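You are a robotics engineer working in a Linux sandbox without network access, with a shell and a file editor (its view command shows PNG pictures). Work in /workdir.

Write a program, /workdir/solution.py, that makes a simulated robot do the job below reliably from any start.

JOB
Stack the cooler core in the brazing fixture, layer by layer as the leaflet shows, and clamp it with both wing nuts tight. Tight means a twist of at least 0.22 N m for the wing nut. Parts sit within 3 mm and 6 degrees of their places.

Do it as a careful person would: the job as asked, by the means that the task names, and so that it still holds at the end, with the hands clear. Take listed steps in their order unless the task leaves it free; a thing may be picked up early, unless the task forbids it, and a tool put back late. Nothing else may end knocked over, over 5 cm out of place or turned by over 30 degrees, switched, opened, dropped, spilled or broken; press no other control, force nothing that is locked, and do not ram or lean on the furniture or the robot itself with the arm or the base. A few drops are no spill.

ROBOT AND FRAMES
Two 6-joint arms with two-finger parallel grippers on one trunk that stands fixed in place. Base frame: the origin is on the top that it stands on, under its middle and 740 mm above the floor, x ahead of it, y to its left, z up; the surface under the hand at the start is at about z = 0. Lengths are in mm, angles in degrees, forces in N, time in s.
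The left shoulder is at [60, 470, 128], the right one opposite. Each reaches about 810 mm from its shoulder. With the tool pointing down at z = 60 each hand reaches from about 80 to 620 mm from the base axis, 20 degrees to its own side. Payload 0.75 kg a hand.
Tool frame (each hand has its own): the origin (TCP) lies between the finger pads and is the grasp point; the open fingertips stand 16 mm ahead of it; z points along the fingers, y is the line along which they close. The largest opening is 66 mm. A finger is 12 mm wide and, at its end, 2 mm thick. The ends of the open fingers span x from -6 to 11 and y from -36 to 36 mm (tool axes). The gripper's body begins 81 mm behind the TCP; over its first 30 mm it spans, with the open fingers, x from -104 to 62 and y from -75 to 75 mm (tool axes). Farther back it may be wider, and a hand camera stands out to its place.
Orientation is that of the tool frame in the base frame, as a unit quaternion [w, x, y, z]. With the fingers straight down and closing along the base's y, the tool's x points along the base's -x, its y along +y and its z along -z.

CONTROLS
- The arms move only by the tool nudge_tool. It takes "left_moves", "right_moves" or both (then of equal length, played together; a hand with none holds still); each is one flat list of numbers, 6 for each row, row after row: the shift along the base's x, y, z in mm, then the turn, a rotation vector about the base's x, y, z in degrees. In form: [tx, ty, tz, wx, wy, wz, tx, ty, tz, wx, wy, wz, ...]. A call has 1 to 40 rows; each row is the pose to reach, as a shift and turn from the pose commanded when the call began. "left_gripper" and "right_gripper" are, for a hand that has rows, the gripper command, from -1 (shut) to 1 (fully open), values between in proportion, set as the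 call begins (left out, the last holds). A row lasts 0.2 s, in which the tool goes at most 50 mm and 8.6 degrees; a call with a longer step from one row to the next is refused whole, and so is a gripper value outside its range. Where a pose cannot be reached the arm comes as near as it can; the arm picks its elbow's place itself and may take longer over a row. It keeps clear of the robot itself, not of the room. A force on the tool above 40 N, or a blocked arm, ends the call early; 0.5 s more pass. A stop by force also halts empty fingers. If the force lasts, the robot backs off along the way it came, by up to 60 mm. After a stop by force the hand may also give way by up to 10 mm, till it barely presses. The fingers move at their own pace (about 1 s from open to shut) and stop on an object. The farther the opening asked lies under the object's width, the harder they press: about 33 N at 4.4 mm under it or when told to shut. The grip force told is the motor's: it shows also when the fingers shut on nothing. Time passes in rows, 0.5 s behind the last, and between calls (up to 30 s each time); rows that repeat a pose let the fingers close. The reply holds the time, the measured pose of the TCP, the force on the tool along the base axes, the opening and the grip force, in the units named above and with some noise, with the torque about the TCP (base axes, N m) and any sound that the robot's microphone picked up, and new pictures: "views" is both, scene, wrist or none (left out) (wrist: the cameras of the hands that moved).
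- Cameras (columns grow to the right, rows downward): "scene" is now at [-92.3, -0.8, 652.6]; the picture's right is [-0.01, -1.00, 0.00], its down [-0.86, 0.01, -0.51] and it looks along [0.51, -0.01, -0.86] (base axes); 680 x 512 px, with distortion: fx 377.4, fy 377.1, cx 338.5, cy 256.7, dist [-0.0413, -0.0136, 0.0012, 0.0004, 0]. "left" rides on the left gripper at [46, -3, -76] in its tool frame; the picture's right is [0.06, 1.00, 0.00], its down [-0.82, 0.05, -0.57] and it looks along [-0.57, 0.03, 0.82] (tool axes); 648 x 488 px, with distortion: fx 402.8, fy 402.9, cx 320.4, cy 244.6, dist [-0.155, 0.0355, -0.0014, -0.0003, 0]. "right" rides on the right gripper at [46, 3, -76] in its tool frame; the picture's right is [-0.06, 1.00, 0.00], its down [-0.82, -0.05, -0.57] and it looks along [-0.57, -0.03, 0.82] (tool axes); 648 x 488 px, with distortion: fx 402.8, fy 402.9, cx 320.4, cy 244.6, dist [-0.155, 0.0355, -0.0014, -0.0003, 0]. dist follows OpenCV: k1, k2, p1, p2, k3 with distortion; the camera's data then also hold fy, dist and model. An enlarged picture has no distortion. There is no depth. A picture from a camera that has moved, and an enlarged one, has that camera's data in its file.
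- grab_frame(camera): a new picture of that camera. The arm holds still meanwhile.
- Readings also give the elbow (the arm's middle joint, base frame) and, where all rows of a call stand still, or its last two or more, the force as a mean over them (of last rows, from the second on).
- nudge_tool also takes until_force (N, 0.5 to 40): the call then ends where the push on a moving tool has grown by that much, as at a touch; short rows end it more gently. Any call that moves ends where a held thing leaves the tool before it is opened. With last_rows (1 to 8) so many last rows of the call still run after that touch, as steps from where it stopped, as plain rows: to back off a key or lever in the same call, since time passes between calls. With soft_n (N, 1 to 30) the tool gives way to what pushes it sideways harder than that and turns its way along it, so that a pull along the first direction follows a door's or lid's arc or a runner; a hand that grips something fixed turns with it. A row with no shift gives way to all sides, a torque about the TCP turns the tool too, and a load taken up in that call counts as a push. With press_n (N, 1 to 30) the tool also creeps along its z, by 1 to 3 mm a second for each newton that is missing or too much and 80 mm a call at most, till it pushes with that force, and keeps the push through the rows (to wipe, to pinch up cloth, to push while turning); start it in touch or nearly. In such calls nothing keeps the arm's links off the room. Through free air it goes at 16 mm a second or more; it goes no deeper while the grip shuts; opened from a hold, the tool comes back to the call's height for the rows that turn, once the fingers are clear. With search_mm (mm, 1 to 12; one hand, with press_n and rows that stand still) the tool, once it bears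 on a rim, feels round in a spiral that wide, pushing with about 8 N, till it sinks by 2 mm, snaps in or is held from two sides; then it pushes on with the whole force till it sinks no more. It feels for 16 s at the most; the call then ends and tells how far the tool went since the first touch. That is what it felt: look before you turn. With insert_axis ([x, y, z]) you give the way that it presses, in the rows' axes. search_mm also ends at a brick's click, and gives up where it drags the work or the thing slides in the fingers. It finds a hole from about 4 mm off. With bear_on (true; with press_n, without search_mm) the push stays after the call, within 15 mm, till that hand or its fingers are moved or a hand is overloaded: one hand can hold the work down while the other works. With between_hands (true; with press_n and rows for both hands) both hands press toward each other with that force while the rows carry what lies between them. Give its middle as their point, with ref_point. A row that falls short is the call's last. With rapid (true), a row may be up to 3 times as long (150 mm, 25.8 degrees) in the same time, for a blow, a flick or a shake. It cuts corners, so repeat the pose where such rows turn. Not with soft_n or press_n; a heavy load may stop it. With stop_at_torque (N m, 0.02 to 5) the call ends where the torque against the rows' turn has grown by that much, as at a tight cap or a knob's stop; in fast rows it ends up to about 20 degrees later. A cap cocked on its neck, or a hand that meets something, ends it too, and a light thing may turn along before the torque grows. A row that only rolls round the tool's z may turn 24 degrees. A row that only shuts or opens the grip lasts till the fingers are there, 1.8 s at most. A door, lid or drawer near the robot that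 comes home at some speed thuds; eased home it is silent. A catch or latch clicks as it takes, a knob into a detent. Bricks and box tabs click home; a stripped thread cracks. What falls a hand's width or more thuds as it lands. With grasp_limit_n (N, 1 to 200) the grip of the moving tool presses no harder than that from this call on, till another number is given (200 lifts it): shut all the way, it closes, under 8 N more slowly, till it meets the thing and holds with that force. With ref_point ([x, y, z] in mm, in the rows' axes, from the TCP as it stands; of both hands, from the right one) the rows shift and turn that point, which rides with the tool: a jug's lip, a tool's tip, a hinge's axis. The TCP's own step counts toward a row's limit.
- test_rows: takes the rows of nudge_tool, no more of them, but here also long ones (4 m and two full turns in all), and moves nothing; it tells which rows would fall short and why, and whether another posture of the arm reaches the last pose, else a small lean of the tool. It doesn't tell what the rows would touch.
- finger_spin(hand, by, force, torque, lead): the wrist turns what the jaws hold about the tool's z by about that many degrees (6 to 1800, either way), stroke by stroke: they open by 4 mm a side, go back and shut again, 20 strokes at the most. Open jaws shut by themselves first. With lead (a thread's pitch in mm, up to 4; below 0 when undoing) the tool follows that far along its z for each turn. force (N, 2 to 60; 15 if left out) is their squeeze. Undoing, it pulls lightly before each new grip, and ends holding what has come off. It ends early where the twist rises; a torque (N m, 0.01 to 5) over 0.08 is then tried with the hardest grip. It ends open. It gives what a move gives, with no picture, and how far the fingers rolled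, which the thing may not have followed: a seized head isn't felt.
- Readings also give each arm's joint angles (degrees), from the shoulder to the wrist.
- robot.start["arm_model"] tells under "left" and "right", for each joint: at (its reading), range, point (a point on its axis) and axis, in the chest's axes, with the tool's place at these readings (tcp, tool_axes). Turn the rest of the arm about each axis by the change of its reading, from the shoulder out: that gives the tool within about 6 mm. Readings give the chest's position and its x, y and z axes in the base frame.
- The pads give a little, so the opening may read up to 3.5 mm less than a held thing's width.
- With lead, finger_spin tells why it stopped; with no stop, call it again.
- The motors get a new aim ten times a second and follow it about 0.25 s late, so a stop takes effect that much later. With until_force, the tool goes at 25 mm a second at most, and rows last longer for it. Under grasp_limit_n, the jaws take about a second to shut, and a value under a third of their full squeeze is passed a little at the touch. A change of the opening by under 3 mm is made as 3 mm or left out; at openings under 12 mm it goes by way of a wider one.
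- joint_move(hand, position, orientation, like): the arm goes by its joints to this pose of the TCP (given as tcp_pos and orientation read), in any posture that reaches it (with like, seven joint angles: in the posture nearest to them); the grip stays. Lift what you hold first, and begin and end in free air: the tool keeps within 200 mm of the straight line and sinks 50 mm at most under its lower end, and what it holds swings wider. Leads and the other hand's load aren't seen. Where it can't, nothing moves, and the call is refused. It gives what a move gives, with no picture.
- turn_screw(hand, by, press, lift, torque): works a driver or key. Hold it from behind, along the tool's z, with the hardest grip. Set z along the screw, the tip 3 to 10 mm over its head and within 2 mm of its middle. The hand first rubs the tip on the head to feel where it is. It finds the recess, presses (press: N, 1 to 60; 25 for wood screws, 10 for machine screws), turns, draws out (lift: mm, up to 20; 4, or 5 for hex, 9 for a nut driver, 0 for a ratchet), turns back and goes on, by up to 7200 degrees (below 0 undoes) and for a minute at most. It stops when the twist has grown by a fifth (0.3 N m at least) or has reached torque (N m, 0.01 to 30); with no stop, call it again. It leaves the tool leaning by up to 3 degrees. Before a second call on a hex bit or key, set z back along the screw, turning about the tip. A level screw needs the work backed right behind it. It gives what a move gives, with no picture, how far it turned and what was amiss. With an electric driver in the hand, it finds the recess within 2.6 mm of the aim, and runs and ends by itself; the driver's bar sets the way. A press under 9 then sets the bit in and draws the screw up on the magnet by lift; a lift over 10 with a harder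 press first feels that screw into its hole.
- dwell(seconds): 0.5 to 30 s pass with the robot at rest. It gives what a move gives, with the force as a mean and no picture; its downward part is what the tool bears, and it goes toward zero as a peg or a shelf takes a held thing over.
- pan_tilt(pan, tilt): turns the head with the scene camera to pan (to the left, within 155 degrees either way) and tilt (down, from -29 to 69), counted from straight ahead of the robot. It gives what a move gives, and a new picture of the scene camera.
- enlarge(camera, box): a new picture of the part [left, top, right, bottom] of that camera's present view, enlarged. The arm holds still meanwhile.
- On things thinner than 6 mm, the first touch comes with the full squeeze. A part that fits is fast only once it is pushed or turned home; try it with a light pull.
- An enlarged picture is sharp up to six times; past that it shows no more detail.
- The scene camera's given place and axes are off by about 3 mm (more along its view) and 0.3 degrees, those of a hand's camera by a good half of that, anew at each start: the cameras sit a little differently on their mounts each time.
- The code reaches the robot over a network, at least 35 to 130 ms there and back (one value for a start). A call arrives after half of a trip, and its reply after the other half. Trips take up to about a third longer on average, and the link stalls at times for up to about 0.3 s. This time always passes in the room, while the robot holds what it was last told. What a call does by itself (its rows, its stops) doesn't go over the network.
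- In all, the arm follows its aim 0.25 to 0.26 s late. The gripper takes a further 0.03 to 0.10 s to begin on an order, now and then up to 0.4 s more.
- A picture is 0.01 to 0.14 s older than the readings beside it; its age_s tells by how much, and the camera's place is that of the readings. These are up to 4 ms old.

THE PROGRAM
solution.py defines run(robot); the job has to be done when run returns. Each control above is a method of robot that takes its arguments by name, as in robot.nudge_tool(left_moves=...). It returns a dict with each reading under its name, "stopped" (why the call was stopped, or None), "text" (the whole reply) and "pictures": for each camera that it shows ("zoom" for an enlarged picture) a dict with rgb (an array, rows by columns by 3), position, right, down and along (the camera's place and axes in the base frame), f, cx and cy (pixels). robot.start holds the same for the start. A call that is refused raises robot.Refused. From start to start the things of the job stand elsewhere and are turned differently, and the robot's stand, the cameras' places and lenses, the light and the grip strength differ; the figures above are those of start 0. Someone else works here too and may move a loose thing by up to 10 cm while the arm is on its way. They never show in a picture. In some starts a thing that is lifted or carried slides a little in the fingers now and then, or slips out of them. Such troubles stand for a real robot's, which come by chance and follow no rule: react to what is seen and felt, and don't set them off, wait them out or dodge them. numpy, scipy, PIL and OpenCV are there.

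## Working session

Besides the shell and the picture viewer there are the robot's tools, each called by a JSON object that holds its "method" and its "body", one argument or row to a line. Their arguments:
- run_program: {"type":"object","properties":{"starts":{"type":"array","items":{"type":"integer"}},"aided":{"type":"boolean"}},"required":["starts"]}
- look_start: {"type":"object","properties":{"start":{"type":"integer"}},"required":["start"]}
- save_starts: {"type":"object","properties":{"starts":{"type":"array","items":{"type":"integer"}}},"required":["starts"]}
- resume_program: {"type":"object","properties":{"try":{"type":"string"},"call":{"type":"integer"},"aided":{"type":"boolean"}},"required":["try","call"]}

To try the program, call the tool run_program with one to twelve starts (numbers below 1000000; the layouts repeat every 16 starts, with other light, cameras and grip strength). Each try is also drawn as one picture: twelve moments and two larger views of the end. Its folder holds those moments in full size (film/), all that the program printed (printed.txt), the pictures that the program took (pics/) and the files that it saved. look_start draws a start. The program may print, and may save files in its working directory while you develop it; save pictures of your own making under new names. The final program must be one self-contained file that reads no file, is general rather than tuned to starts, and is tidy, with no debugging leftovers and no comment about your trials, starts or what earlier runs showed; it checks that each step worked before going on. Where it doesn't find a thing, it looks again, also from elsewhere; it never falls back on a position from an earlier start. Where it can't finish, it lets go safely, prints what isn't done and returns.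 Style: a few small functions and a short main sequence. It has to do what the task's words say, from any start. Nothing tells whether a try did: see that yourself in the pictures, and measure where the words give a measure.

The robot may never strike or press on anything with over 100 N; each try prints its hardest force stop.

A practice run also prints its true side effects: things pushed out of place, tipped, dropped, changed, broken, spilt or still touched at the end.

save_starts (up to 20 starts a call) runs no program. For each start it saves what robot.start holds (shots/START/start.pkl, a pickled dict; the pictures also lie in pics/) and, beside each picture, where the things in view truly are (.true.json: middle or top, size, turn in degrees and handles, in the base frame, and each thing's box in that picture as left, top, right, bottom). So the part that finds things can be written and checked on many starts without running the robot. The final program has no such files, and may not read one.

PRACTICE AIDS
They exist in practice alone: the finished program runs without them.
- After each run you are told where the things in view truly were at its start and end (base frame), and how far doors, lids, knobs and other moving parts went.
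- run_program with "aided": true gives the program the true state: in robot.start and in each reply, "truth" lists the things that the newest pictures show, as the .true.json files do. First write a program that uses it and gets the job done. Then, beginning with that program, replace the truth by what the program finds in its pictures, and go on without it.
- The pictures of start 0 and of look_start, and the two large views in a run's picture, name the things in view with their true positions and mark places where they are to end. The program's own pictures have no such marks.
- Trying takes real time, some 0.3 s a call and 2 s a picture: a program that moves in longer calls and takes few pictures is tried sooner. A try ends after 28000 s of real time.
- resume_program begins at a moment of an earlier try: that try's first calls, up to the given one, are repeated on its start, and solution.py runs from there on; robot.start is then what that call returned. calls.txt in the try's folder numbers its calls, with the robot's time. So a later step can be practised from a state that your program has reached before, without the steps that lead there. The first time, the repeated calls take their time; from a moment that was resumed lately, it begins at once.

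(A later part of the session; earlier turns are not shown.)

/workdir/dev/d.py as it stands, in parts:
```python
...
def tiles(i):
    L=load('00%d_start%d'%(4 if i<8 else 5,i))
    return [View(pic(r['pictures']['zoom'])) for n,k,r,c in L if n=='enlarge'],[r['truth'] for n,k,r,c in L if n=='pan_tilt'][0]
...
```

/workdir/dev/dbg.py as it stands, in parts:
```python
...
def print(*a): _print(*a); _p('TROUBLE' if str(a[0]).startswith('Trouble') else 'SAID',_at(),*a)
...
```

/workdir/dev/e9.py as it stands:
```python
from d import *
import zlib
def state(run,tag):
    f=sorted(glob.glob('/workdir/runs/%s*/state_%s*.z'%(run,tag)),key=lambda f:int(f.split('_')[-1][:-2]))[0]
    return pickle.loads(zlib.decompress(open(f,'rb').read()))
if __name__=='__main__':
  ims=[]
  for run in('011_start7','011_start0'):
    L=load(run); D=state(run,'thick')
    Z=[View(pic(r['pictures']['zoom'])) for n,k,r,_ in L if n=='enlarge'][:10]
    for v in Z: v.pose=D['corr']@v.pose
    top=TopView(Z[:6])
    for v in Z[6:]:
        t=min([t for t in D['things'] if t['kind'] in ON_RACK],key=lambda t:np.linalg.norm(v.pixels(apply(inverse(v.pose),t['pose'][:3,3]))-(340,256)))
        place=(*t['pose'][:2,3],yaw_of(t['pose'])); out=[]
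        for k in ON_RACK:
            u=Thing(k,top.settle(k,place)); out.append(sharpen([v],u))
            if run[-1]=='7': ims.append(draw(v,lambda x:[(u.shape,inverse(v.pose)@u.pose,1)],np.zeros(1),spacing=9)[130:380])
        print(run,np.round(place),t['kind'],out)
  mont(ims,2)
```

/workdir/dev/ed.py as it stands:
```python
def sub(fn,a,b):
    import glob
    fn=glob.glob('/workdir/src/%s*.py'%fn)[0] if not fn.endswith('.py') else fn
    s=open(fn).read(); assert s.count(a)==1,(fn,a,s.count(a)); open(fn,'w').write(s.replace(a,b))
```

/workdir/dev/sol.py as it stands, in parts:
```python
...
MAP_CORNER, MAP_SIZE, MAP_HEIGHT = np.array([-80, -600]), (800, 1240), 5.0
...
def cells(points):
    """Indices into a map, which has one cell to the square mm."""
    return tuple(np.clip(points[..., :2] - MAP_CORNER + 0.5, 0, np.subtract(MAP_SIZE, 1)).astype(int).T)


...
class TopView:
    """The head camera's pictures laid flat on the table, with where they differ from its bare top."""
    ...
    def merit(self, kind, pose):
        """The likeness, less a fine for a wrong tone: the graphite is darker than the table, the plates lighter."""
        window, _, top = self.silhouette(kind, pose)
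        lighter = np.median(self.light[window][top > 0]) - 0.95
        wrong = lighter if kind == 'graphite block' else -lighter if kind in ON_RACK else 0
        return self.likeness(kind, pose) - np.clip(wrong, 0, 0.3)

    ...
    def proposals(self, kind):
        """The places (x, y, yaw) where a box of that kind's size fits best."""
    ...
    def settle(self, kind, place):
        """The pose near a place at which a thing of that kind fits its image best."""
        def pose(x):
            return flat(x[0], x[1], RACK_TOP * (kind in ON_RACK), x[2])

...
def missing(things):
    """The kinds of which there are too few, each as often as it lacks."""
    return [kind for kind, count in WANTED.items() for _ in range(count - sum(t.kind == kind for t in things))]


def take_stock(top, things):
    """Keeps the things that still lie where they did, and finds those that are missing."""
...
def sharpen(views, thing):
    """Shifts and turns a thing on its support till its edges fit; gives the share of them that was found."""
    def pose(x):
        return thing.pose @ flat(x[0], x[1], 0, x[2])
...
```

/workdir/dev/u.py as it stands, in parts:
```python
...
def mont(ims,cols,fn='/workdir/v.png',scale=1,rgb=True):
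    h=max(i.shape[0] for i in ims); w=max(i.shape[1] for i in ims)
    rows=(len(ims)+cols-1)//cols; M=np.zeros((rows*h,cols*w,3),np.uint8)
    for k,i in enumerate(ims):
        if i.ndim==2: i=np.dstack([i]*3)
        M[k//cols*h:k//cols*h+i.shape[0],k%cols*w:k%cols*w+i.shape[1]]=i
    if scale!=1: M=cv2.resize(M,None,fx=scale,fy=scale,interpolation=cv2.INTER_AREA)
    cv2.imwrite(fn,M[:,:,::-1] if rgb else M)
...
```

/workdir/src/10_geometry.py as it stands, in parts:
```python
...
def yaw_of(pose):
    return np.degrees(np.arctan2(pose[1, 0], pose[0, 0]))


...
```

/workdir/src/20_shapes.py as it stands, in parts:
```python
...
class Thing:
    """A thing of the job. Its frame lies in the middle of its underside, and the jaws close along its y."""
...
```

```bash
cd /workdir; ls; ls dev; cat dev/build.py dev/ed.py dev/dbg.py dev/drops.py dev/x0.py dev/x8.py dev/x9.py
```

```text
dev
pics
runs
shots
solution.py
src
start0
v.png
v2.png
v3.png
a.txt
b.txt
build.py
cache0.pkl
cache1.pkl
cache10.pkl
cache11.pkl
cache12.pkl
cache13.pkl
cache14.pkl
cache15.pkl
cache2.pkl
cache3.pkl
cache4.pkl
cache5.pkl
cache6.pkl
cache7.pkl
cache8.pkl
cache9.pkl
cases.py
d.py
dbg.py
drops.py
e1.py
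e10.py
e11.py
e12.py
e13.py
e14.py
e15.py
e16.py
e17.py
e2.pkl
e2.py
e20.py
e21.py
e22.py
e23.py
e24.py
e25.py
e2b.pkl
e3.py
e3b.py
e4.py
e5.py
e6.py
e7.py
e8.py
e9.py
ed.py
exphead.py
kin0.py
m.py
mkfins.py
o0.txt
o1.txt
p1.py
p2.py
p3.py
p4.py
p5.py
p6.py
p7.py
p8.py
sol.py
src_028
t1.py
t2.py
t3.py
t3b.py
t4.py
t5.py
t6.py
t7.py
t8.py
t9.py
u.py
vis0.py
x0.py
x1.py
x2.py
x3.py
x4.py
x5.py
x6.py
x7.py
x8.py
x9.py
import glob,sys
src=''.join(open(f).read() for f in sorted(glob.glob('/workdir/src/*.py')))
open('/workdir/dev/sol.py','w').write(src)
if len(sys.argv)>1:
    extra=''.join('\n\n'+open('/workdir/dev/'+n+'.py').read() for n in sys.argv[1:] if n!='final')
    open('/workdir/solution.py','w').write(src.rstrip()+'\n'+extra)
print(src.count('\n'),'lines')
def sub(fn,a,b):
    import glob
    fn=glob.glob('/workdir/src/%s*.py'%fn)[0] if not fn.endswith('.py') else fn
    s=open(fn).read(); assert s.count(a)==1,(fn,a,s.count(a)); open(fn,'w').write(s.replace(a,b))
import pickle as _pk, time as _tm, traceback as _tb, sys as _sys
np.set_printoptions(precision=1,suppress=True,linewidth=200)
_LOG=[]; _N=[0]; _B=[None]; _OUT=[]
def _p(*a):
    _OUT.append(' '.join(map(str,a)))
    with open('trace.txt','a') as f: f.write(_OUT[-1]+'\n')
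def _strip(r):
    r=dict(r)
    if 'pictures' in r: r['pictures']={c:{k:(cv2.imencode('.jpg',v,[1,97,cv2.IMWRITE_JPEG_SAMPLING_FACTOR,cv2.IMWRITE_JPEG_SAMPLING_FACTOR_444])[1] if k=='rgb' else v) for k,v in p.items()} for c,p in r['pictures'].items()}
    return r
class _Rec:
    def __init__(s,robot): s.r=robot; s.start=robot.start; s.Refused=robot.Refused; _LOG.append(('start',{},_strip(robot.start),{}))
    def __getattr__(s,n):
        def f(**k):
            try: r=getattr(s.r,n)(**k)
            except s.Refused as e: _LOG.append((n,k,{'refused':str(e)},{})); _p('REFUSED',n,e); raise
            _LOG.append((n,k,_strip(r),{}))
            extra=[l for l in r.get('text','').split('\n') if l and 'joints allow' not in l and not l.startswith(('stops so far','time','left_','right_','chest','head pan','pictures','Pictures')) and n not in('enlarge','grab_frame','pan_tilt')]
            if r.get('stopped') or extra: _p('  @%d'%(len(_LOG)-1),n,'stopped:',r.get('stopped'),'|'.join(extra)[:300])
            return r
        return f
def _draw(view,scene,x,spacing=6):
    im=view.image.copy(); im=np.clip(255*(im/255)**.7,0,255); im[view.open==0]*=(1,.8,.8); im=im.astype(np.uint8)
    p,n,_,o=expected_edges(view,scene,x,spacing)
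    if len(p):
        e,c=view.nearest_edges(p,n,2)
        for u,ee,cc in zip(p,e,c): cv2.circle(im,tuple(np.round(u*16).astype(int)),11,(0,255,0) if abs(ee)<1.2 and cc>.4 else (255,0,0),-1,cv2.LINE_AA,4)
    return im
_fit0=Fit.__init__
def _fit(self,shots,prior,*a,**k):
    _fit0(self,shots,prior,*a,**k)
    f=_sys._getframe(1); who=f.f_code.co_name
    if who in('sharpen','level') or (who=='fitted' and f.f_back.f_locals.get('guesses') and self.quality()<.6): return
    if who=='fitted': f=f.f_back; who=f.f_back.f_code.co_name+('/head' if shots[0][0].size[0]>660 else '/hand')+' '+f.f_locals['thing'].kind
    _N[0]+=1
    _p('  fit %d @%d %s q %.2f/%d s %.2f x'%(_N[0],len(_LOG)-1,who,self.quality(),len(self.owner),self.support([0,1])),self.x)
    cv2.imwrite('fit%03d.jpg'%_N[0],np.hstack([cv2.resize(_draw(v,s,self.x),(648,488)) for v,s in shots])[:,:,::-1],[1,85])
Fit.__init__=_fit
def _traced(owner,name,before=None,after=None):
    fn=globals()[name] if owner is None else getattr(owner,name)
    def g(*a,**k):
        if before: before(*a,**k)
        r=fn(*a,**k)
        if after: after(r,*a,**k)
        return r
    if owner is None: globals()[name]=g
    else: setattr(owner,name,g)
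def _at(): return '@%d t%.0f'%(len(_LOG)-1,[l[2]['time'] for l in _LOG if 'time' in l[2]][-1])
def _pack(v): return dict(v.__dict__,image=cv2.imencode('.png',np.clip(v.image+.5,0,255).astype(np.uint8))[1])
def _unpack(d):
    v=View.__new__(View); v.__dict__.update(d); v.image=cv2.imdecode(d['image'],1).astype(np.float32); return v
def _save(b,tag):
    D=dict(things=[dict(t.__dict__) for t in b.things],arms=[{k:(b.things.index(v) if k=='held' and v is not None else v.__dict__ if k=='hold' and v is not None else v) for k,v in a.__dict__.items() if k not in('robot','chain','reply')} for a in b.arms],
      rest={k:v for k,v in b.__dict__.items() if k not in('things','arms','head','fixture','unknown','room','robot','before')},before=[_pack(v) for v in getattr(b,'before',None) or []],unknown=b.unknown.astype(np.uint8),room=np.minimum(b.room,255).astype(np.uint8),corr=b.head.correction,whole={k:v for k,v in b.head.whole.__dict__.items() if k not in('image','open')},start=_LOG[0][2])
    import zlib; open('state_%s_%d.z'%(tag,len(_LOG)-1),'wb').write(zlib.compress(_pk.dumps(D),1))
def _restore(robot,D):
    from types import SimpleNamespace as NS
    b=Bench.__new__(Bench); b.__dict__.update(D['rest']); b.robot=robot; b.things=[]
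    for d in D['things']: t=Thing(d['kind'],d['pose']); t.__dict__.update(d); b.things.append(t)
    b.fixture=[t for t in b.things if t.kind=='fixture'][0]; b.unknown=D['unknown'].astype(np.float32); b.room=D['room'].astype(np.float32); b.arms=[]; b.before=[_unpack(d) for d in D['before']]
    for d in D['arms']:
        a=Arm.__new__(Arm); a.__dict__.update(d); a.robot=robot; a.chain=Chain(D['start']['arm_model'][a.hand],D['start']['chest position']); a.held=None if a.held is None else b.things[a.held]; a.hold=a.hold and NS(**a.hold); b.arms.append(a)
    b.head=Head.__new__(Head); b.head.robot=robot; b.head.correction=D['corr']; b.head.whole=View.__new__(View); b.head.whole.__dict__.update(D['whole']); _B[0]=b
    return b
def _tip(arm,goal): return row_between(goal@frame(TIP),arm.pose@frame(TIP))
_traced(Bench,'survey',lambda b,*a:_B.__setitem__(0,b),lambda r,b,*a:_p('survey',_at(),'missing',missing(b.things)))
_traced(None,'stack_part',lambda b,p,*a,**k:(_p('==',p.kind,_at()),_save(b,p.kind.replace(' ',''))))
_traced(None,'take',lambda b,p:_p(' take',p.arm.hand,p.thing.kind,p.start[:3,3],'yaw %.0f hold'%yaw_of(p.start),(p.hold.pose@frame(TIP))[:3,3],'lean %.0f'%np.degrees(np.arccos(-p.hold.pose[2,2])),'cost %.1f'%p.cost,'SLIDE'*bool(p.sliding),'to',p.end[:3,3],_at()),lambda r,b,p:_p(' took gap',p.arm.gap,'force',p.arm.reply[p.arm.hand+'_grasp_force'],_at()))
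def _ypr(P): return Rotation.from_matrix(P[:3,:3]).as_euler('ZYX',degrees=True)
_traced(None,'hunt',None,lambda r,t,*a:_p('  hunt',t.kind,apply(r,(0,0,t.size[2]/2)),'ypr',_ypr(r),_at()))
_traced(None,'track_down',lambda b,t:_save(b,'hunt'),lambda r,b,t:_p('  tracked',t.kind,apply(t.pose,(0,0,t.size[2]/2)),'ypr',_ypr(t.pose),_at()))
_lf=locate_fin
def locate_fin(view,fin,doubt):
    was=fin.pose; r=_lf(view,fin,doubt); _N[0]+=1
    _p('  fin %d @%d %s/%s %s %s'%(_N[0],len(_LOG)-1,_sys._getframe(2).f_code.co_name,'head' if view.size[0]>660 else 'hand',fin.kind,r),step_between(was,fin.pose))
    cv2.imwrite('fit%03d.jpg'%_N[0],cv2.resize(_draw(view,lambda x:[(fin.shape,inverse(view.pose)@fin.pose,1)],np.zeros(1)),(648,488))[:,:,::-1],[1,85])
    return r
_traced(None,'look_at',None,lambda r,b,arm,t,h:_p('  top %.1f'%(r.pose[2,3]+r.size[2])))
_traced(None,'lower',None,lambda r,arm,goal,*a,**k:_p('  lower z%.0f'%(goal@frame(TIP))[2,3],_tip(arm,goal),'@%d'%(len(_LOG)-1)))
_traced(Arm,'trim',None,lambda r,arm,goal,*a,**k:_p('  trim z%.0f'%(goal@frame(TIP))[2,3],_tip(arm,goal),'@%d'%(len(_LOG)-1)))
_print=print
def print(*a): _print(*a); _p('TROUBLE' if str(a[0]).startswith('Trouble') else 'SAID',_at(),*a)
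_traced(None,'recover',lambda b:_save(b,'trouble'))
_traced(None,'start_nut',lambda b,*a,**k:(_p('== nut',_at()),_save(b,'nut')))
_traced(None,'tighten_nut',lambda b,*a,**k:(_p('== tighten',_at()),_save(b,'tighten')))
_traced(None,'is_down',None,lambda r,arm,nut,l:_p('  nut z %.1f'%nut.pose[2,3]))
def _st(r,arm,spin,pace,**k):
    if pace<20: _p('  spin %.0f/%.0f Tz %.2f gap %.1f'%(arm.spin,spin,arm.reply[arm.hand+'_torque'][2],arm.gap),arm.pose[:3,3],'@%d'%(len(_LOG)-1))
_traced(Arm,'spin_to',None,_st)
def _wrap(fn):
    def run(robot):
        t=_tm.time()
        try: fn(_Rec(robot))
        except Exception: _p(_tb.format_exc()); _print(_tb.format_exc()[-600:])
        finally:
            _pk.dump(_LOG,open('log.pkl','wb')); _print('calls',len(_LOG),'real %.0f s'%(_tm.time()-t))
            if _B[0] is not None: _save(_B[0],'end')
    return run
def _load(f):
    import zlib,glob
    return _pk.loads(zlib.decompress(open(glob.glob('/workdir/runs/'+f)[0],'rb').read()))
import random as _rd
_DROP=dict(armed=False,at=0,done=set(),p=1.0,step=None,kinds=None)
def _now(): return [l[2]['time'] for l in _LOG if 'time' in l[2]][-1]
def _arm_drop(r,b,p):
    if p.sliding or _DROP['step'] in _DROP['done'] or (_DROP['kinds'] and p.thing.kind not in _DROP['kinds']): return
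    _DROP['done'].add(_DROP['step'])
    if _rd.random()<_DROP['p']: _DROP.update(armed=True,at=_now()+_rd.uniform(1,_DROP.get('span',20)))
_traced(None,'take',None,_arm_drop)
_traced(None,'persist',lambda *a:_DROP.update(step=object(),armed=False))
_send0=Arm.send
def _send(arm,aims,**o):
    if _DROP['armed'] and arm.held and len(aims)>2 and _now()+.2*len(aims)>_DROP['at']:
        k=max(int((_DROP['at']-_now())/.2),0); _DROP['armed']=False
        if k>1: _send0(arm,aims[:k],**o)
        t=arm.held; _p('INJECT drop',t.kind,(arm.pose@arm.grip)[:3,3],_at()); arm.held=None
        _send0(arm,aims[k:k+4],**arm.jaws(arm.gap+9)); t.astray=True; t.pose=arm.pose@arm.grip
        raise Trouble('the %s was dropped for practice'%t.kind)
    return _send0(arm,aims,**o)
Arm.send=_send
def _truth(b,t):
    for l in _LOG[::-1]:
        if l[0]=='grab_frame' and l[1]['camera']=='scene' and 'truth' in l[2]:
            for u in l[2]['truth']:
                if u['name'].split()[0]==t.kind.split()[0] and np.linalg.norm(np.array(u['centre'][:2])-t.pose[:2,3])<200: _p('  truth',u['centre'],'yaw',u['yaw'],'tilt',u['tilt'],u['foot_top_z'])
            return
_td=track_down
def track_down(b,t):
    try: _td(b,t)
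    finally: _truth(b,t)
run=_wrap(run)
def _exp(robot):
    bench=_restore(robot,_load('016_start7/state_end_*.z'))
    for a in bench.arms: a.read(robot.start)
    for step in list(job())[-5:]: persist(bench,*step[1:])
    for arm in bench.arms: arm.park()
run=_wrap(_exp)
TRIES=4
run=_wrap(run)
```

```bash
cd /workdir; cat dev/e25.py dev/t9.py dev/m.py dev/e11.py; ls tries | tail -30
```

```text
# offline replay of track_down:  python3 e25.py run [run...]   (run or run:call)
from d import *
import re,zlib,os
os.chdir('/tmp')
src=open('/workdir/dev/dbg.py').read()
exec(src[src.index('def _unpack'):src.index('def _save')]+src[src.index('def _restore'):src.index('def _tip')]); _B=[None]
def ypr(P): return Rotation.from_matrix(P[:3,:3]).as_euler('ZYX',degrees=True)
np.set_printoptions(precision=0,suppress=True)
ims=[]
for arg in sys.argv[1:]:
  run,*only=arg.split(':'); L=load(run)
  for f in sorted(glob.glob('/workdir/runs/%s/state_hunt_*.z'%run),key=lambda f:int(f.split('_')[-1][:-2])):
    n=int(f.split('_')[-1][:-2])
    if only and str(n) not in only: continue
    b=_restore(None,pickle.loads(zlib.decompress(open(f,'rb').read()))); t=[t for t in b.things if t.astray][0]
    P=[i for i in range(n+1,len(L)) if L[i][0] in('grab_frame','enlarge')][:5]
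    if len(P)<5: continue
    def head(i):
        v=View(pic(list(L[i][2]['pictures'].values())[0])); v.pose=b.head.correction@v.pose; return v
    b.overview=lambda:[head(P[0]),head(P[1])]; b.head.close_up=lambda p:head(P[2]); rest=P[3:]; V=[head(P[2])]
    a=[a for a in b.arms if a.hand==L[P[3]][1]['camera']][0]; b.arms=[a]
    def approach(bench,arm,pose):
        i=rest.pop(0); arm.read(L[i-1][2])
        class R:
            def grab_frame(s,camera): return {'pictures':{camera:pic(L[i][2]['pictures'][camera])}}
        arm.robot=R(); V.append(arm.picture())
    sol.approach=approach; t0=time.time(); H=[]
    def h(*a): H.append(hunt(*a)); return H[-1]
    sol.hunt=h; ok=''
    try: track_down(b,t)
    except Trouble as e: ok='NOT FOUND'
    c=apply(t.pose,(0,0,t.size[2]/2)); T=[u for u in L[P[0]][2].get('truth',[]) if u['name'].split()[0]==t.kind.split()[0]]
    u=min(T,key=lambda u:np.linalg.norm(u['centre']-c)) if T else dict(centre=c*np.nan,yaw=0,tilt=-1)
    print(run[-3:],n,t.kind,'rough',(apply(H[0],(0,0,t.size[2]/2))-u['centre']),'err',c-u['centre'],'yaw %.0f'%((yaw_of(t.pose)-u['yaw']+90)%180-90),'tilt',ypr(t.pose)[1:],u['tilt'],ok,'%.0fs'%(time.time()-t0),flush=True)
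    if only: ims+=[cv2.resize(draw(v,lambda x:[(t.shape,inverse(v.pose)@t.pose,1)],np.zeros(1)),(480,360)) for v in V]
if ims: mont(ims,3)
from d import *
import sol,os
def bench_of(i):
    L=load('00%d_start%d'%(4 if i<8 else 5,i)); b=Bench.__new__(Bench); b.arms=[Arm(Fake(L),h) for h in('left','right')]
    fn='/workdir/dev/cache%d.pkl'%i
    if not os.path.exists(fn):
        V,tr=tiles(i); top=TopView(V); th=take_stock(top,[]); pickle.dump(([(t.kind,t.pose) for t in th],top.tallest_unknown().astype(np.uint8)),open(fn,'wb'))
    th,u=pickle.load(open(fn,'rb')); b.things=[Thing(*t) for t in th]; b.unknown=grown(u.astype(np.float32),2)
    pl=sorted([t for t in b.things if t.kind in ON_RACK],key=lambda t:t.pose[0,3])
    for t,k in zip(pl,(0,1,1,0)): t.kind=ON_RACK[k]
    b.room=cv2.distanceTransform((np.maximum(b.unknown,b.heights())<100).astype(np.uint8),cv2.DIST_L2,5)
    b.fixture=[t for t in b.things if t.kind=='fixture'][0]
    return b
if __name__=='__main__':
  for i in map(int,sys.argv[1:]):
    b=bench_of(i); out=[]; t0=time.time()
    def take(bench,plan):
        arm,thing,hold=plan.arm,plan.thing,plan.hold; thing.pose=plan.start
        arm.held=thing; h=hold.pose@frame(TIP); lean=np.degrees(np.arccos(-h[2,2]))
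        e=b.effort(arm,hold,thing.pose,30,b.heights(thing),0); out.append('X' if hold.width!=thing.size[1] else 'ROLL' if abs(h[2,1])>.01 else '')
        out.append('%s%s:%s%s%s'%(thing.kind[0],thing.kind.split()[-1][0],arm.hand[0].upper(),'' if abs(lean)+abs(h[0,3])<.1 or thing.kind=='wing nut' and abs(lean)<.1 else '(%.0f°,%.0f)'%(lean,h[0,3]),'' if e<1.5 else '[%.1f@%d,%d]'%(e,*thing.pose[:2,3]))); arm.hold=hold
    def set_down(bench,arm,spot,sliding=False): out.append('%s%d,%d->%d,%d'%('SLIDE' if sliding else '',*arm.held.pose[:2,3],*spot[:2,3])); arm.held.pose=spot
    sol.take=take; sol.set_down=set_down; sol.rise=lambda *a:None
    if b.fixture.pose[0,1]<0: b.fixture.pose=b.fixture.pose@HALF_TURN
    level=12
    steps=[]
    for layer in LAYERS:
        for kind,_,way in layer: steps.append((kind,way[0],level))
        level+=SIZES[kind][2]
    steps+=[('wing nut',(s*STUD_X,0,0),level) for s in(1,-1)]
    for kind,(x,y,_),level in steps:
        try:
            arm,end=fetch(b,kind,b.fixture.pose@flat(x,y,level+4-min(GRIPS[kind][0],0)),STUD_TOP+1-level); arm.held.stacked=True; arm.held.pose=b.fixture.pose@flat(x,y,level)
            e=b.effort(arm,arm.hold,end,STUD_TOP+1-level,b.heights(arm.held),0)
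            if e>1.5: out[-1]+='{%.1f}'%e
        except Trouble as t: out.append('!!'+str(t))
    print(i,b.fixture.pose[:2,3].round(),missing(b.things),'%.0fs'%(time.time()-t0),' '.join(o for o in out if len(o)>4 and '(5°,0)' not in o or o in ('X','ROLL') or '[' in o or '{' in o),flush=True)
import sys,glob
from u import *
d=sorted(glob.glob('/workdir/runs/%s*'%sys.argv[1]))[0]
ims=[]
for a in sys.argv[2:]:
    if a[0]=='p':
        f=glob.glob(d+'/pics/%03d_*.png'%int(a[1:]))[0]; im=cv2.imread(f); ims.append(cv2.resize(np.clip(255*(im/255)**.7,0,255).astype(np.uint8),(648,488)))
    else: ims.append(cv2.imread(d+'/fit%03d.jpg'%int(a)))
mont(ims,min(len(ims),2 if len(ims)<5 else 3),rgb=False,scale=1 if len(ims)<5 else .75)
from d import *
L=load(sys.argv[1]); a,b=int(sys.argv[2]),int(sys.argv[3])
for i in range(a,min(b+1,len(L))):
    n,k,r,_=L[i]
    for h in('left','right'):
        if h+'_moves' in k:
            R=np.array(k[h+'_moves']).reshape(-1,6)
            print(i,h[0],len(R),'last',R[-1],'| pos',r[h+'_tcp_pos'],'F',r[h+'_wrist_force'],'T',r[h+'_torque'],'gap',r[h+'_finger_gap'],r[h+'_grasp_force'],r['stopped'] or '')
    if n!='nudge_tool': print(i,n,k if n!='joint_move' else '')ls: cannot access 'tries': No such file or directory
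```

```bash
cd /workdir/dev; cat > p9.py <<'EOF'
from ed import sub
sub('40','''    return tuple(np.clip(points[..., :2] - MAP_CORNER + 0.5, 0, np.subtract(MAP_SIZE, 1)).astype(int).T)''',
'''    indices = np.clip(points[..., :2] - MAP_CORNER + 0.5, 0, np.subtract(MAP_SIZE, 1)).astype(int)
    return indices[..., 0], indices[..., 1]''')
sub('60','ground[cells(points)].T >','ground[cells(points)] >')
EOF
python3 p9.py; python3 build.py; (timeout 560 python3 e25.py 029_start100 029_start102 > a.txt 2>&1 &) ; timeout 560 python3 e25.py 029_start101 029_start103 > b.txt 2>&1; sleep 20; cat a.txt b.txt
```

```text
1720 lines
100 93 thick plate rough [  3.   0. -12.] err [-1.  2. -1.] yaw -0 tilt [-0.  0.] 0  26s
100 162 short bar rough [ 1.  4. -0.] err [-0.  3.  0.] yaw 1 tilt [1. 1.] 0  27s
100 242 wide fin rough [0. 3. 0.] err [-2.  3.  2.] yaw -0 tilt [1. 1.] 0  27s
100 309 short bar rough [3. 3. 0.] err [-0.  4. -0.] yaw -1 tilt [0. 0.] 0  27s
100 379 thin sheet rough [  6.   1. -12.] err [-1.  2. -0.] yaw 0 tilt [-0.  0.] 0  27s
100 442 long bar rough [-1.  6.  0.] err [-1.  4. -0.] yaw 0 tilt [-0.  1.] 0  27s
100 510 narrow fin rough [-1.  2.  0.] err [-1.  3.  0.] yaw 0 tilt [0. 0.] 0  28s
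100 576 long bar rough [1. 1. 0.] err [-0.  4.  0.] yaw 0 tilt [0. 0.] 0  27s
100 640 long bar rough [-1.  4.  1.] err [-0.  3.  0.] yaw 0 tilt [-0. -0.] 90  27s
100 672 long bar rough [-1.  4.  1.] err [-1.  3.  0.] yaw 0 tilt [-0. -0.] 90  28s
102 94 thick plate rough [ 2.  2. -1.] err [ 2.  2. -1.] yaw 0 tilt [ 0. -0.] 0  26s
102 130 thick plate rough [ 2.  2. -0.] err [ 2.  2. -1.] yaw 0 tilt [ 0. -0.] 0  24s
102 166 thick plate rough [ 2.  2. -0.] err [ 2.  2. -1.] yaw 0 tilt [-0. -0.] 0  27s
101 98 thick plate rough [  8.  -2. -12.] err [-1. -0. -1.] yaw -0 tilt [-0. -1.] 0  25s
101 173 short bar rough [ 0.  1. -1.] err [-1.  0. -1.] yaw 0 tilt [0. 0.] 0  27s
101 241 wide fin rough [-0.  1. -1.] err [-2. -0.  1.] yaw 1 tilt [ -3. -14.] 0  26s
101 326 short bar rough [0. 2. 0.] err [-1.  1. -0.] yaw -0 tilt [-0. -0.] 0  28s
101 355 short bar rough [ 0.  2. -0.] err [-1.  1. -0.] yaw -1 tilt [ 0. -0.] 0  28s
101 384 short bar rough [0. 2. 0.] err [-1.  1. -1.] yaw -0 tilt [ 0. -0.] 0  28s
101 464 thin sheet rough [ 0.  7. -0.] err [-0. -0. -0.] yaw 0 tilt [ 0. -0.] 0  27s
101 509 long bar rough [-0. -1. -0.] err [-0.  0. -0.] yaw -0 tilt [-0. -0.] 0  28s
101 578 narrow fin rough [ 2. -1. -0.] err [-1.  0.  0.] yaw -1 tilt [0. 0.] 0  28s
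101 611 narrow fin rough [-2. -0.  0.] err [-1. -1. -0.] yaw -1 tilt [0. 0.] 0  27s
101 664 narrow fin rough [-13.  -0.   1.] err [ 1. -1. -2.] yaw -0 tilt [ 1. -0.] 19  27s
103 95 thick plate rough [-0. -4.  0.] err [-0. -4. -0.] yaw 0 tilt [-0.  1.] 0  25s
103 127 thick plate rough [ 0. -3. -0.] err [-0. -4. -0.] yaw 1 tilt [ 1. -1.] 0  27s
103 163 thick plate rough [-0. -4. -0.] err [-0. -4. -0.] yaw -0 tilt [-1. -1.] 0  26s
```

```bash
cd /workdir/dev; cat d.py u.py cases.py | head -90; ls ../shots; ls ../runs | tr '\n' ' '; du -sh ../runs; df -h /workdir | tail -1
```

```text
import numpy as np, cv2, pickle, glob, sys, time
from u import load,pic,mont,plot
from sol import *
import sol
def draw(view,scene,x,scale=1,spacing=5,box=None):
    im=view.image.copy(); im[view.open==0]*=(1,.7,.7); im=np.clip(im*min(2.0,max(1,110/im.mean())),0,255).astype(np.uint8)
    im=cv2.resize(im,None,fx=scale,fy=scale,interpolation=cv2.INTER_CUBIC)
    p,n,_,o=expected_edges(view,scene,x,spacing)
    if len(p):
        e,c=view.nearest_edges(p,n,2)
        for u,ee,cc in zip(p,e,c): cv2.circle(im,tuple(np.round(((u+.5)*scale-.5)*16).astype(int)),11,(0,255,0) if abs(ee)<1.2 and cc>.4 else (255,0,0),-1,cv2.LINE_AA,4)
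    if box is not None: im=im[int(box[1]*scale):int(box[3]*scale),int(box[0]*scale):int(box[2]*scale)]
    return im
def tiles(i):
    L=load('00%d_start%d'%(4 if i<8 else 5,i))
    return [View(pic(r['pictures']['zoom'])) for n,k,r,c in L if n=='enlarge'],[r['truth'] for n,k,r,c in L if n=='pan_tilt'][0]
NAMES={'thick side plate':'thick plate','thin parting sheet':'thin sheet'}
def true_things(tr):
    out=[]
    for t in tr:
        k=NAMES.get(t['name'],t['name'])
        if k in SIZES: out.append(Thing(k,flat(*t['centre'][:2],t['foot_top_z'][0],t['yaw']+(90 if k=='wing nut' else 0))))
    return out
class Fake:
    def __init__(s,L): s.start=dict(L[0][2]); s.start['pictures']={k:pic(v) for k,v in s.start['pictures'].items()}
def trace(L,hand):
    """(index, name, time, aim, joints, reply, kwargs) for each move of a hand"""
    a=Arm(Fake(L),hand); cmd=a.chain.pose(a.joints); out=[]; aim=a.joints
    for i,(n,k,r,_) in enumerate(L):
        if 'refused' in r or hand+'_tcp_pos' not in r: continue
        if n=='joint_move' and k['hand']==hand: cmd=frame(k['position']); cmd[:3,:3]=Rotation.from_quat(np.roll(k['orientation'],-1)).as_matrix()
        elif hand+'_moves' in k:
            row=np.array(k[hand+'_moves'][-6:]); c=frame(turn=row[3:])@cmd; c[:3,3]=cmd[:3,3]+row[:3]; cmd=c
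        elif n!='dwell': continue
        a.read(r); aim=a.chain.solve(cmd,a.joints); out.append((i,n,r['time'],aim,a.joints,r,k))
    return out
import numpy as np, cv2, pickle, glob, sys
from scipy.spatial.transform import Rotation as Rot
np.set_printoptions(precision=2,suppress=True,linewidth=200)
def load(run):
    d=sorted(glob.glob(f'/workdir/runs/{run}*'))[0] if not run.startswith('/') else run
    L=pickle.load(open(d+'/log.pkl','rb'))
    return L
def pic(p):
    p=dict(p); p['rgb']=cv2.imdecode(p['rgb'],cv2.IMREAD_COLOR); return p
def mont(ims,cols,fn='/workdir/v.png',scale=1,rgb=True):
    h=max(i.shape[0] for i in ims); w=max(i.shape[1] for i in ims)
    rows=(len(ims)+cols-1)//cols; M=np.zeros((rows*h,cols*w,3),np.uint8)
    for k,i in enumerate(ims):
        if i.ndim==2: i=np.dstack([i]*3)
        M[k//cols*h:k//cols*h+i.shape[0],k%cols*w:k%cols*w+i.shape[1]]=i
    if scale!=1: M=cv2.resize(M,None,fx=scale,fy=scale,interpolation=cv2.INTER_AREA)
    cv2.imwrite(fn,M[:,:,::-1] if rgb else M)
def plot(panels,fn='/workdir/v.png',W=1200,H=200):
    M=np.full((H*len(panels),W,3),255,np.uint8); cols=[(200,0,0),(0,120,255),(0,160,0),(160,0,160),(0,0,0)]
    for k,ys in enumerate(panels):
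        lo=min(np.min(y) for y in ys); hi=max(np.max(y) for y in ys)+1e-9
        for y,c in zip(ys,cols):
            P=np.c_[60+np.arange(len(y))*(W-70)/max(1,len(y)-1),k*H+H-12-(np.array(y)-lo)/(hi-lo)*(H-24)].astype(np.int32)
            cv2.polylines(M,[P],False,c,1,cv2.LINE_AA)
            for p in P: cv2.circle(M,tuple(p),2,c,-1)
        cv2.putText(M,'%.2f'%hi,(0,k*H+16),0,.45,(0,0,0)); cv2.putText(M,'%.2f'%lo,(0,k*H+H-8),0,.45,(0,0,0)); cv2.line(M,(0,k*H),(W,k*H),(0,0,0))
    cv2.imwrite(fn,M)
from d import *
from e9 import state
import re
def cases(runs,want):
  for run in runs:
    L=load(run); D=state(run,'end'); F=[t for t in D['things'] if t['kind']=='fixture'][0]['pose']; arms={}
    for h,d in zip(('left','right'),D['arms']):
        a=arms[h]=Arm(Fake(L),h); a.errors=d['errors']
    for line in open(glob.glob('/workdir/runs/%s/trace.txt'%run)[0]):
        m=re.match(r' take (\w+) (\w+ \w+) \[(.*?)\] yaw (\S+) hold \[(.*?)\] lean (\d+)',line)
        if m: hand,kind=m[1],m[2]; P=flat(*map(float,m[3].split()),float(m[4])); lean=int(m[6]); off=float(m[5].split()[0]); a=arms[hand]; D['took']=1
        m=re.match(r'  fit (\d+) @(\d+) (\w+)/(\w+) (\w+ \w+) q (\S+)/',line)
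        if not m or 'took' not in D or not want(m[3],m[5]): continue
        i=int(m[2])
        for n,k,r,_ in L[i:0:-1]:
            if 'left_tcp_pos' in r and n not in('grab_frame','enlarge'): a.read(r); break
        class R:
            def grab_frame(s,camera): return {'pictures':{camera:pic(L[i][2]['pictures'][camera])}}
        a.robot=R()
        if m[4]=='hand': v=a.picture()
        else: v=View(pic(L[i][2]['pictures']['zoom'])); v.pose=D['corr']@v.pose; a.hide_in(v)
        base=min((a.pose@inverse(Hold(kind,off,s*lean).pose) for s in(1,-1)),key=lambda p:-p[2,2])
        if m[3]=='look_at': base=P
        yield run,int(m[1]),m[3],kind,v,base,float(m[6])
0
1
10
11
12
13
14
15
2
3
4
5
6
7
8
9
002_start0 003_start0 004_start0 004_start1 004_start2 004_start3 004_start4 004_start5 004_start6 004_start7 005_start10 005_start11 005_start12 005_start13 005_start14 005_start15 005_start8 005_start9 006_start0 007_start0 008_start16 008_start21 009_start3 010_start3 010_start4 011_start0 011_start7 012_start0 012_start7 013_start7 014_start7 015_start7 016_start0 016_start7 017_start7 018_start7 019_start7 020_start7 021_start7 022_start7 023_start7 024_start7 025_start7 026_start7 027_start7 028_start32 028_start33 028_start34 028_start35 028_start36 028_start37 029_start100 029_start101 029_start102 029_start103 1.7G	../runs
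/dev/vda        252G  3.1G   79G   4% /
```

```bash
cd /workdir/dev; (timeout 570 python3 t9.py 0 1 2 3 4 5 6 7 > a.txt 2>&1 &) ; timeout 570 python3 t9.py 8 9 10 11 12 13 14 15 > b.txt 2>&1; sleep 5; cat a.txt b.txt
```

```text
0 [259.  70.] [] 19s sb:L(10°,0) X sb:R(25°,0)[6.0@569,-139] 569,-139->140,0 pb:L(5°,35) SLIDE498,44->370,171 wn:R(5°,-4) 387,-440->140,0
1 [212.  19.] [] 11s pb:L(5°,35) SLIDE511,89->438,264 wn:R(15°,-4) 547,-196->300,0
2 [261. -30.] [] 16s lb:L(20°,10) X 80,-345->160,0 sb:L(25°,0) wn:R[5.0@350,-496]
3 [261.  69.] [] 23s 484,-333->140,0 gb:L(5°,0)[8.5@558,159] SLIDE499,70->426,245 365,-311->140,0
4 [259.  69.] [] 16s sb:L(10°,0) pb:L(5°,35) SLIDE489,38->412,222 556,-279->140,0
8 [260.  20.] [] 11s lb:L(5°,10) pb:R(15°,35) SLIDE549,-18->429,-68 223,-365->140,0
9 [259.  72.] [] 14s 111,-251->140,0 pb:R(25°,70) SLIDE541,63->428,176 306,-390->140,0
10 [263.  69.] [] 10s ROLL pb:L(11°,0)[5.7@577,116] SLIDE577,116->436,257 476,-243->140,0
11 [206.  22.] [] 8s lb:L(5°,0)[6.3@533,134] 191,-380->300,0
12 [257.  70.] [] 6s sb:L(15°,0) ROLL pb:L(18°,70) SLIDE582,-16->440,124 319,-301->140,0
13 [261.  70.] [] 4s lb:R(10°,-10) wf:L(0°,10) 560,-165->140,0 461,-358->140,0
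14 [258.  69.] [] 11s lb:L(20°,10) SLIDE492,81->423,247 wn:R(10°,-4) 626,-234->160,0
15 [257.  71.] [] 15s 425,-59->140,0 lb:L(15°,10) sb:R(15°,0) 498,-11->160,0 ROLL pb:L(11°,-35)[6.2@583,100] SLIDE583,100->441,241 476,-305->140,0
```

```bash
cd /workdir/dev; sleep 20; cat a.txt | tail -3; ls ../shots/5 ../shots/5/pics; python3 - <<'EOF'
from d import *
V,tr=tiles(5)
for t in tr:
    print(t['name'],t['centre'],t.get('size'))
top=TopView(V)
mont([np.clip(v.image*1.3,0,255).astype(np.uint8) for v in V],3,scale=.7)
EOF
```

```text
3 [261.  69.] [] 23s 484,-333->140,0 gb:L(5°,0)[8.5@558,159] SLIDE499,70->426,245 365,-311->140,0
4 [259.  69.] [] 16s sb:L(10°,0) pb:L(5°,35) SLIDE489,38->412,222 556,-279->140,0
5 [255. -34.] ['wing nut'] 12s X 75,-344->140,0 tp:R(5°,0)[4.7@556,-287] SLIDE500,-63->407,-102 !!no wing nut is to be seen
../shots/5:
pics
start.pkl

../shots/5/pics:
000_left.json
000_left.png
000_left.true.json
000_right.json
000_right.png
000_right.true.json
000_scene.json
000_scene.png
000_scene.true.json
thick side plate [564.0, -285.0, 15.0] [160.0, 54.0, 5.0]
short bar [321.0, -383.0, 5.0] [10.0, 54.0, 10.0]
short bar [79.0, -344.0, 5.0] [10.0, 54.0, 10.0]
wide fin [311.0, 142.0, 5.0] [139.0, 54.0, 10.0]
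thin parting sheet [479.0, -278.0, 13.0] [160.0, 54.0, 2.0]
long bar [572.0, 230.0, 5.0] [160.0, 10.0, 10.0]
long bar [455.0, 229.0, 5.0] [160.0, 10.0, 10.0]
narrow fin [380.0, 284.0, 5.0] [160.0, 33.0, 10.0]
thin parting sheet [395.0, -270.0, 13.0] [160.0, 54.0, 2.0]
short bar [106.0, 118.0, 5.0] [10.0, 54.0, 10.0]
short bar [156.0, -85.0, 5.0] [10.0, 54.0, 10.0]
wide fin [133.0, 301.0, 5.0] [139.0, 54.0, 10.0]
thick side plate [310.0, -263.0, 15.0] [160.0, 54.0, 5.0]
graphite block [389.0, -29.0, 5.0] [160.0, 54.0, 10.0]
pressure bar [507.0, -60.0, 5.0] [200.0, 28.0, 10.0]
wing nut [224.0, -350.0, 10.0] [40.0, 17.0, 20.0]
```

View /workdir/v.png

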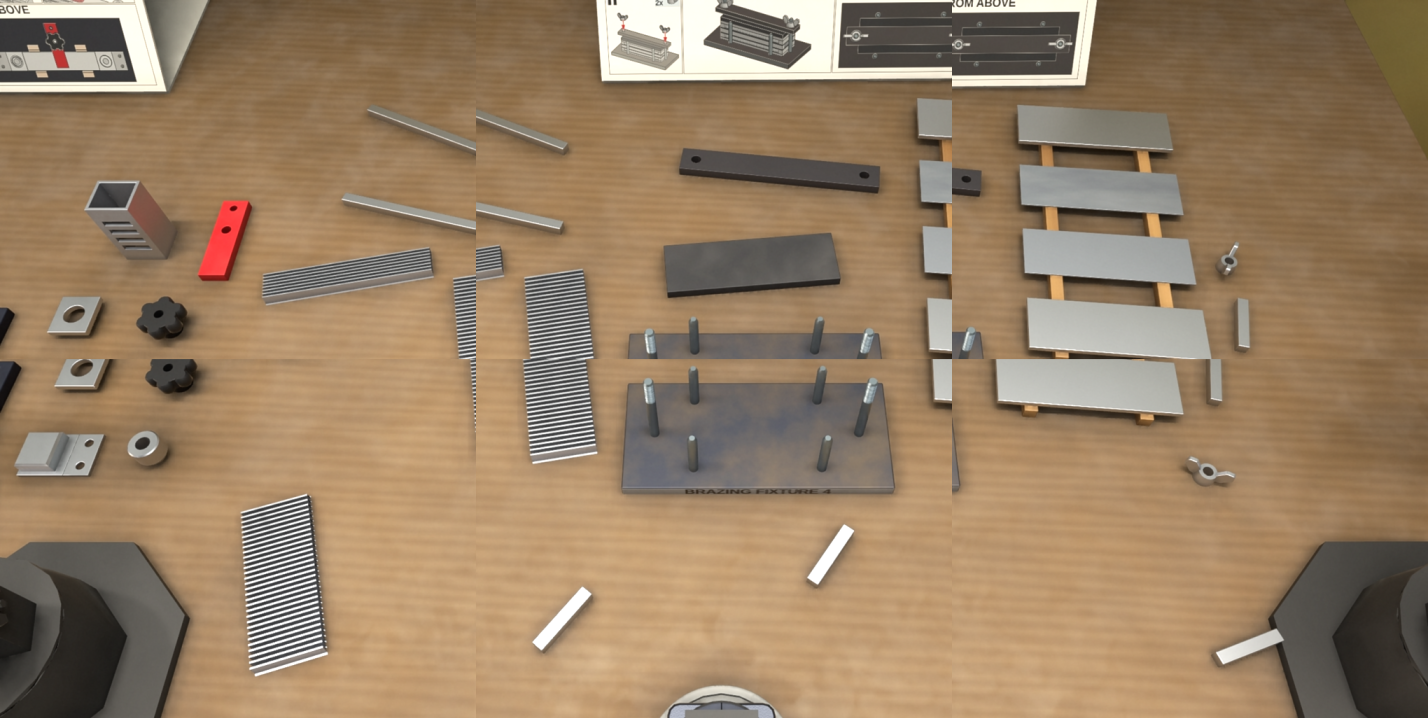

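```bash
cd /workdir/dev; cat b.txt | head -0; cat a.txt | tail -2; cat > e26.py <<'EOF'
from d import *
V,tr=tiles(int(sys.argv[1]))
top=TopView(V)
th=take_stock(top,[])
print(missing(th),[t.pose[:2,3] for t in th if t.kind=='wing nut'])
for p in top.proposals('wing nut'):
    t=Thing('wing nut',top.settle('wing nut',p)); m=top.merit(t.kind,t.pose); q=sharpen(V,t)
    print(np.array(p),t.pose[:2,3],'%.0f merit %.2f q %.2f'%(yaw_of(t.pose),m,q))
mont([(top.unknown*255).astype(np.uint8)[::-1,::-1],(top.filled*255).astype(np.uint8)[::-1,::-1]],1,scale=.8)
EOF
python3 e26.py 5
```

```text
5 [255. -34.] ['wing nut'] 12s X 75,-344->140,0 tp:R(5°,0)[4.7@556,-287] SLIDE500,-63->407,-102 !!no wing nut is to be seen
6 [260.  77.] [] 28s wf:L(15°,-10)[5.0@203,429] sb:L(20°,0)[1.7@525,42] ROLL pb:L(11°,35)[7.5@607,208] SLIDE607,208->473,343 wn:R(15°,-4) 630,-270->160,0
['wing nut'] [array([ 385.64, -389.62])]
[237.52 530.25 100.  ] [235.01 531.16] 95 merit 0.47 q 0.31
[235.98 484.77  90.  ] [228.18 488.2 ] -144 merit 0.55 q 0.40
[313.38 516.52   0.  ] [312.16 513.44] 23 merit 0.71 q 0.40
[480.1 532.4   0. ] [480.1 528. ] 2 merit 0.48 q 0.52
[323.8  436.75 125.  ] [315.59 428.67] -113 merit 0.64 q 0.50
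[398.73 472.86   0.  ] [393.43 470.03] 6 merit 0.53 q 0.36
[374.27 403.04 160.  ] [376.85 397.06] -139 merit 0.66 q 0.47
[450.81 400.47 155.  ] [441.39 399.9 ] -131 merit 0.51 q 0.26
[242.97 434.35 135.  ] [251.83 440.47] -85 merit 0.60 q 0.42
[626.73 537.51   5.  ] [627.58 527.24] 48 merit 0.64 q 0.41
[ 219.27 -354.38  155.  ] [ 220.92 -353.09] 155 merit 0.79 q 0.92
[321.56 588.72 135.  ] [315.99 582.39] -66 merit 0.53 q 0.39
[628.95 101.72   0.  ] [626.78 108.97] 140 merit 0.57 q 0.41
[ 274.28 -568.04   70.  ] [ 273.23 -564.83] 90 merit 0.47 q 0.03
```

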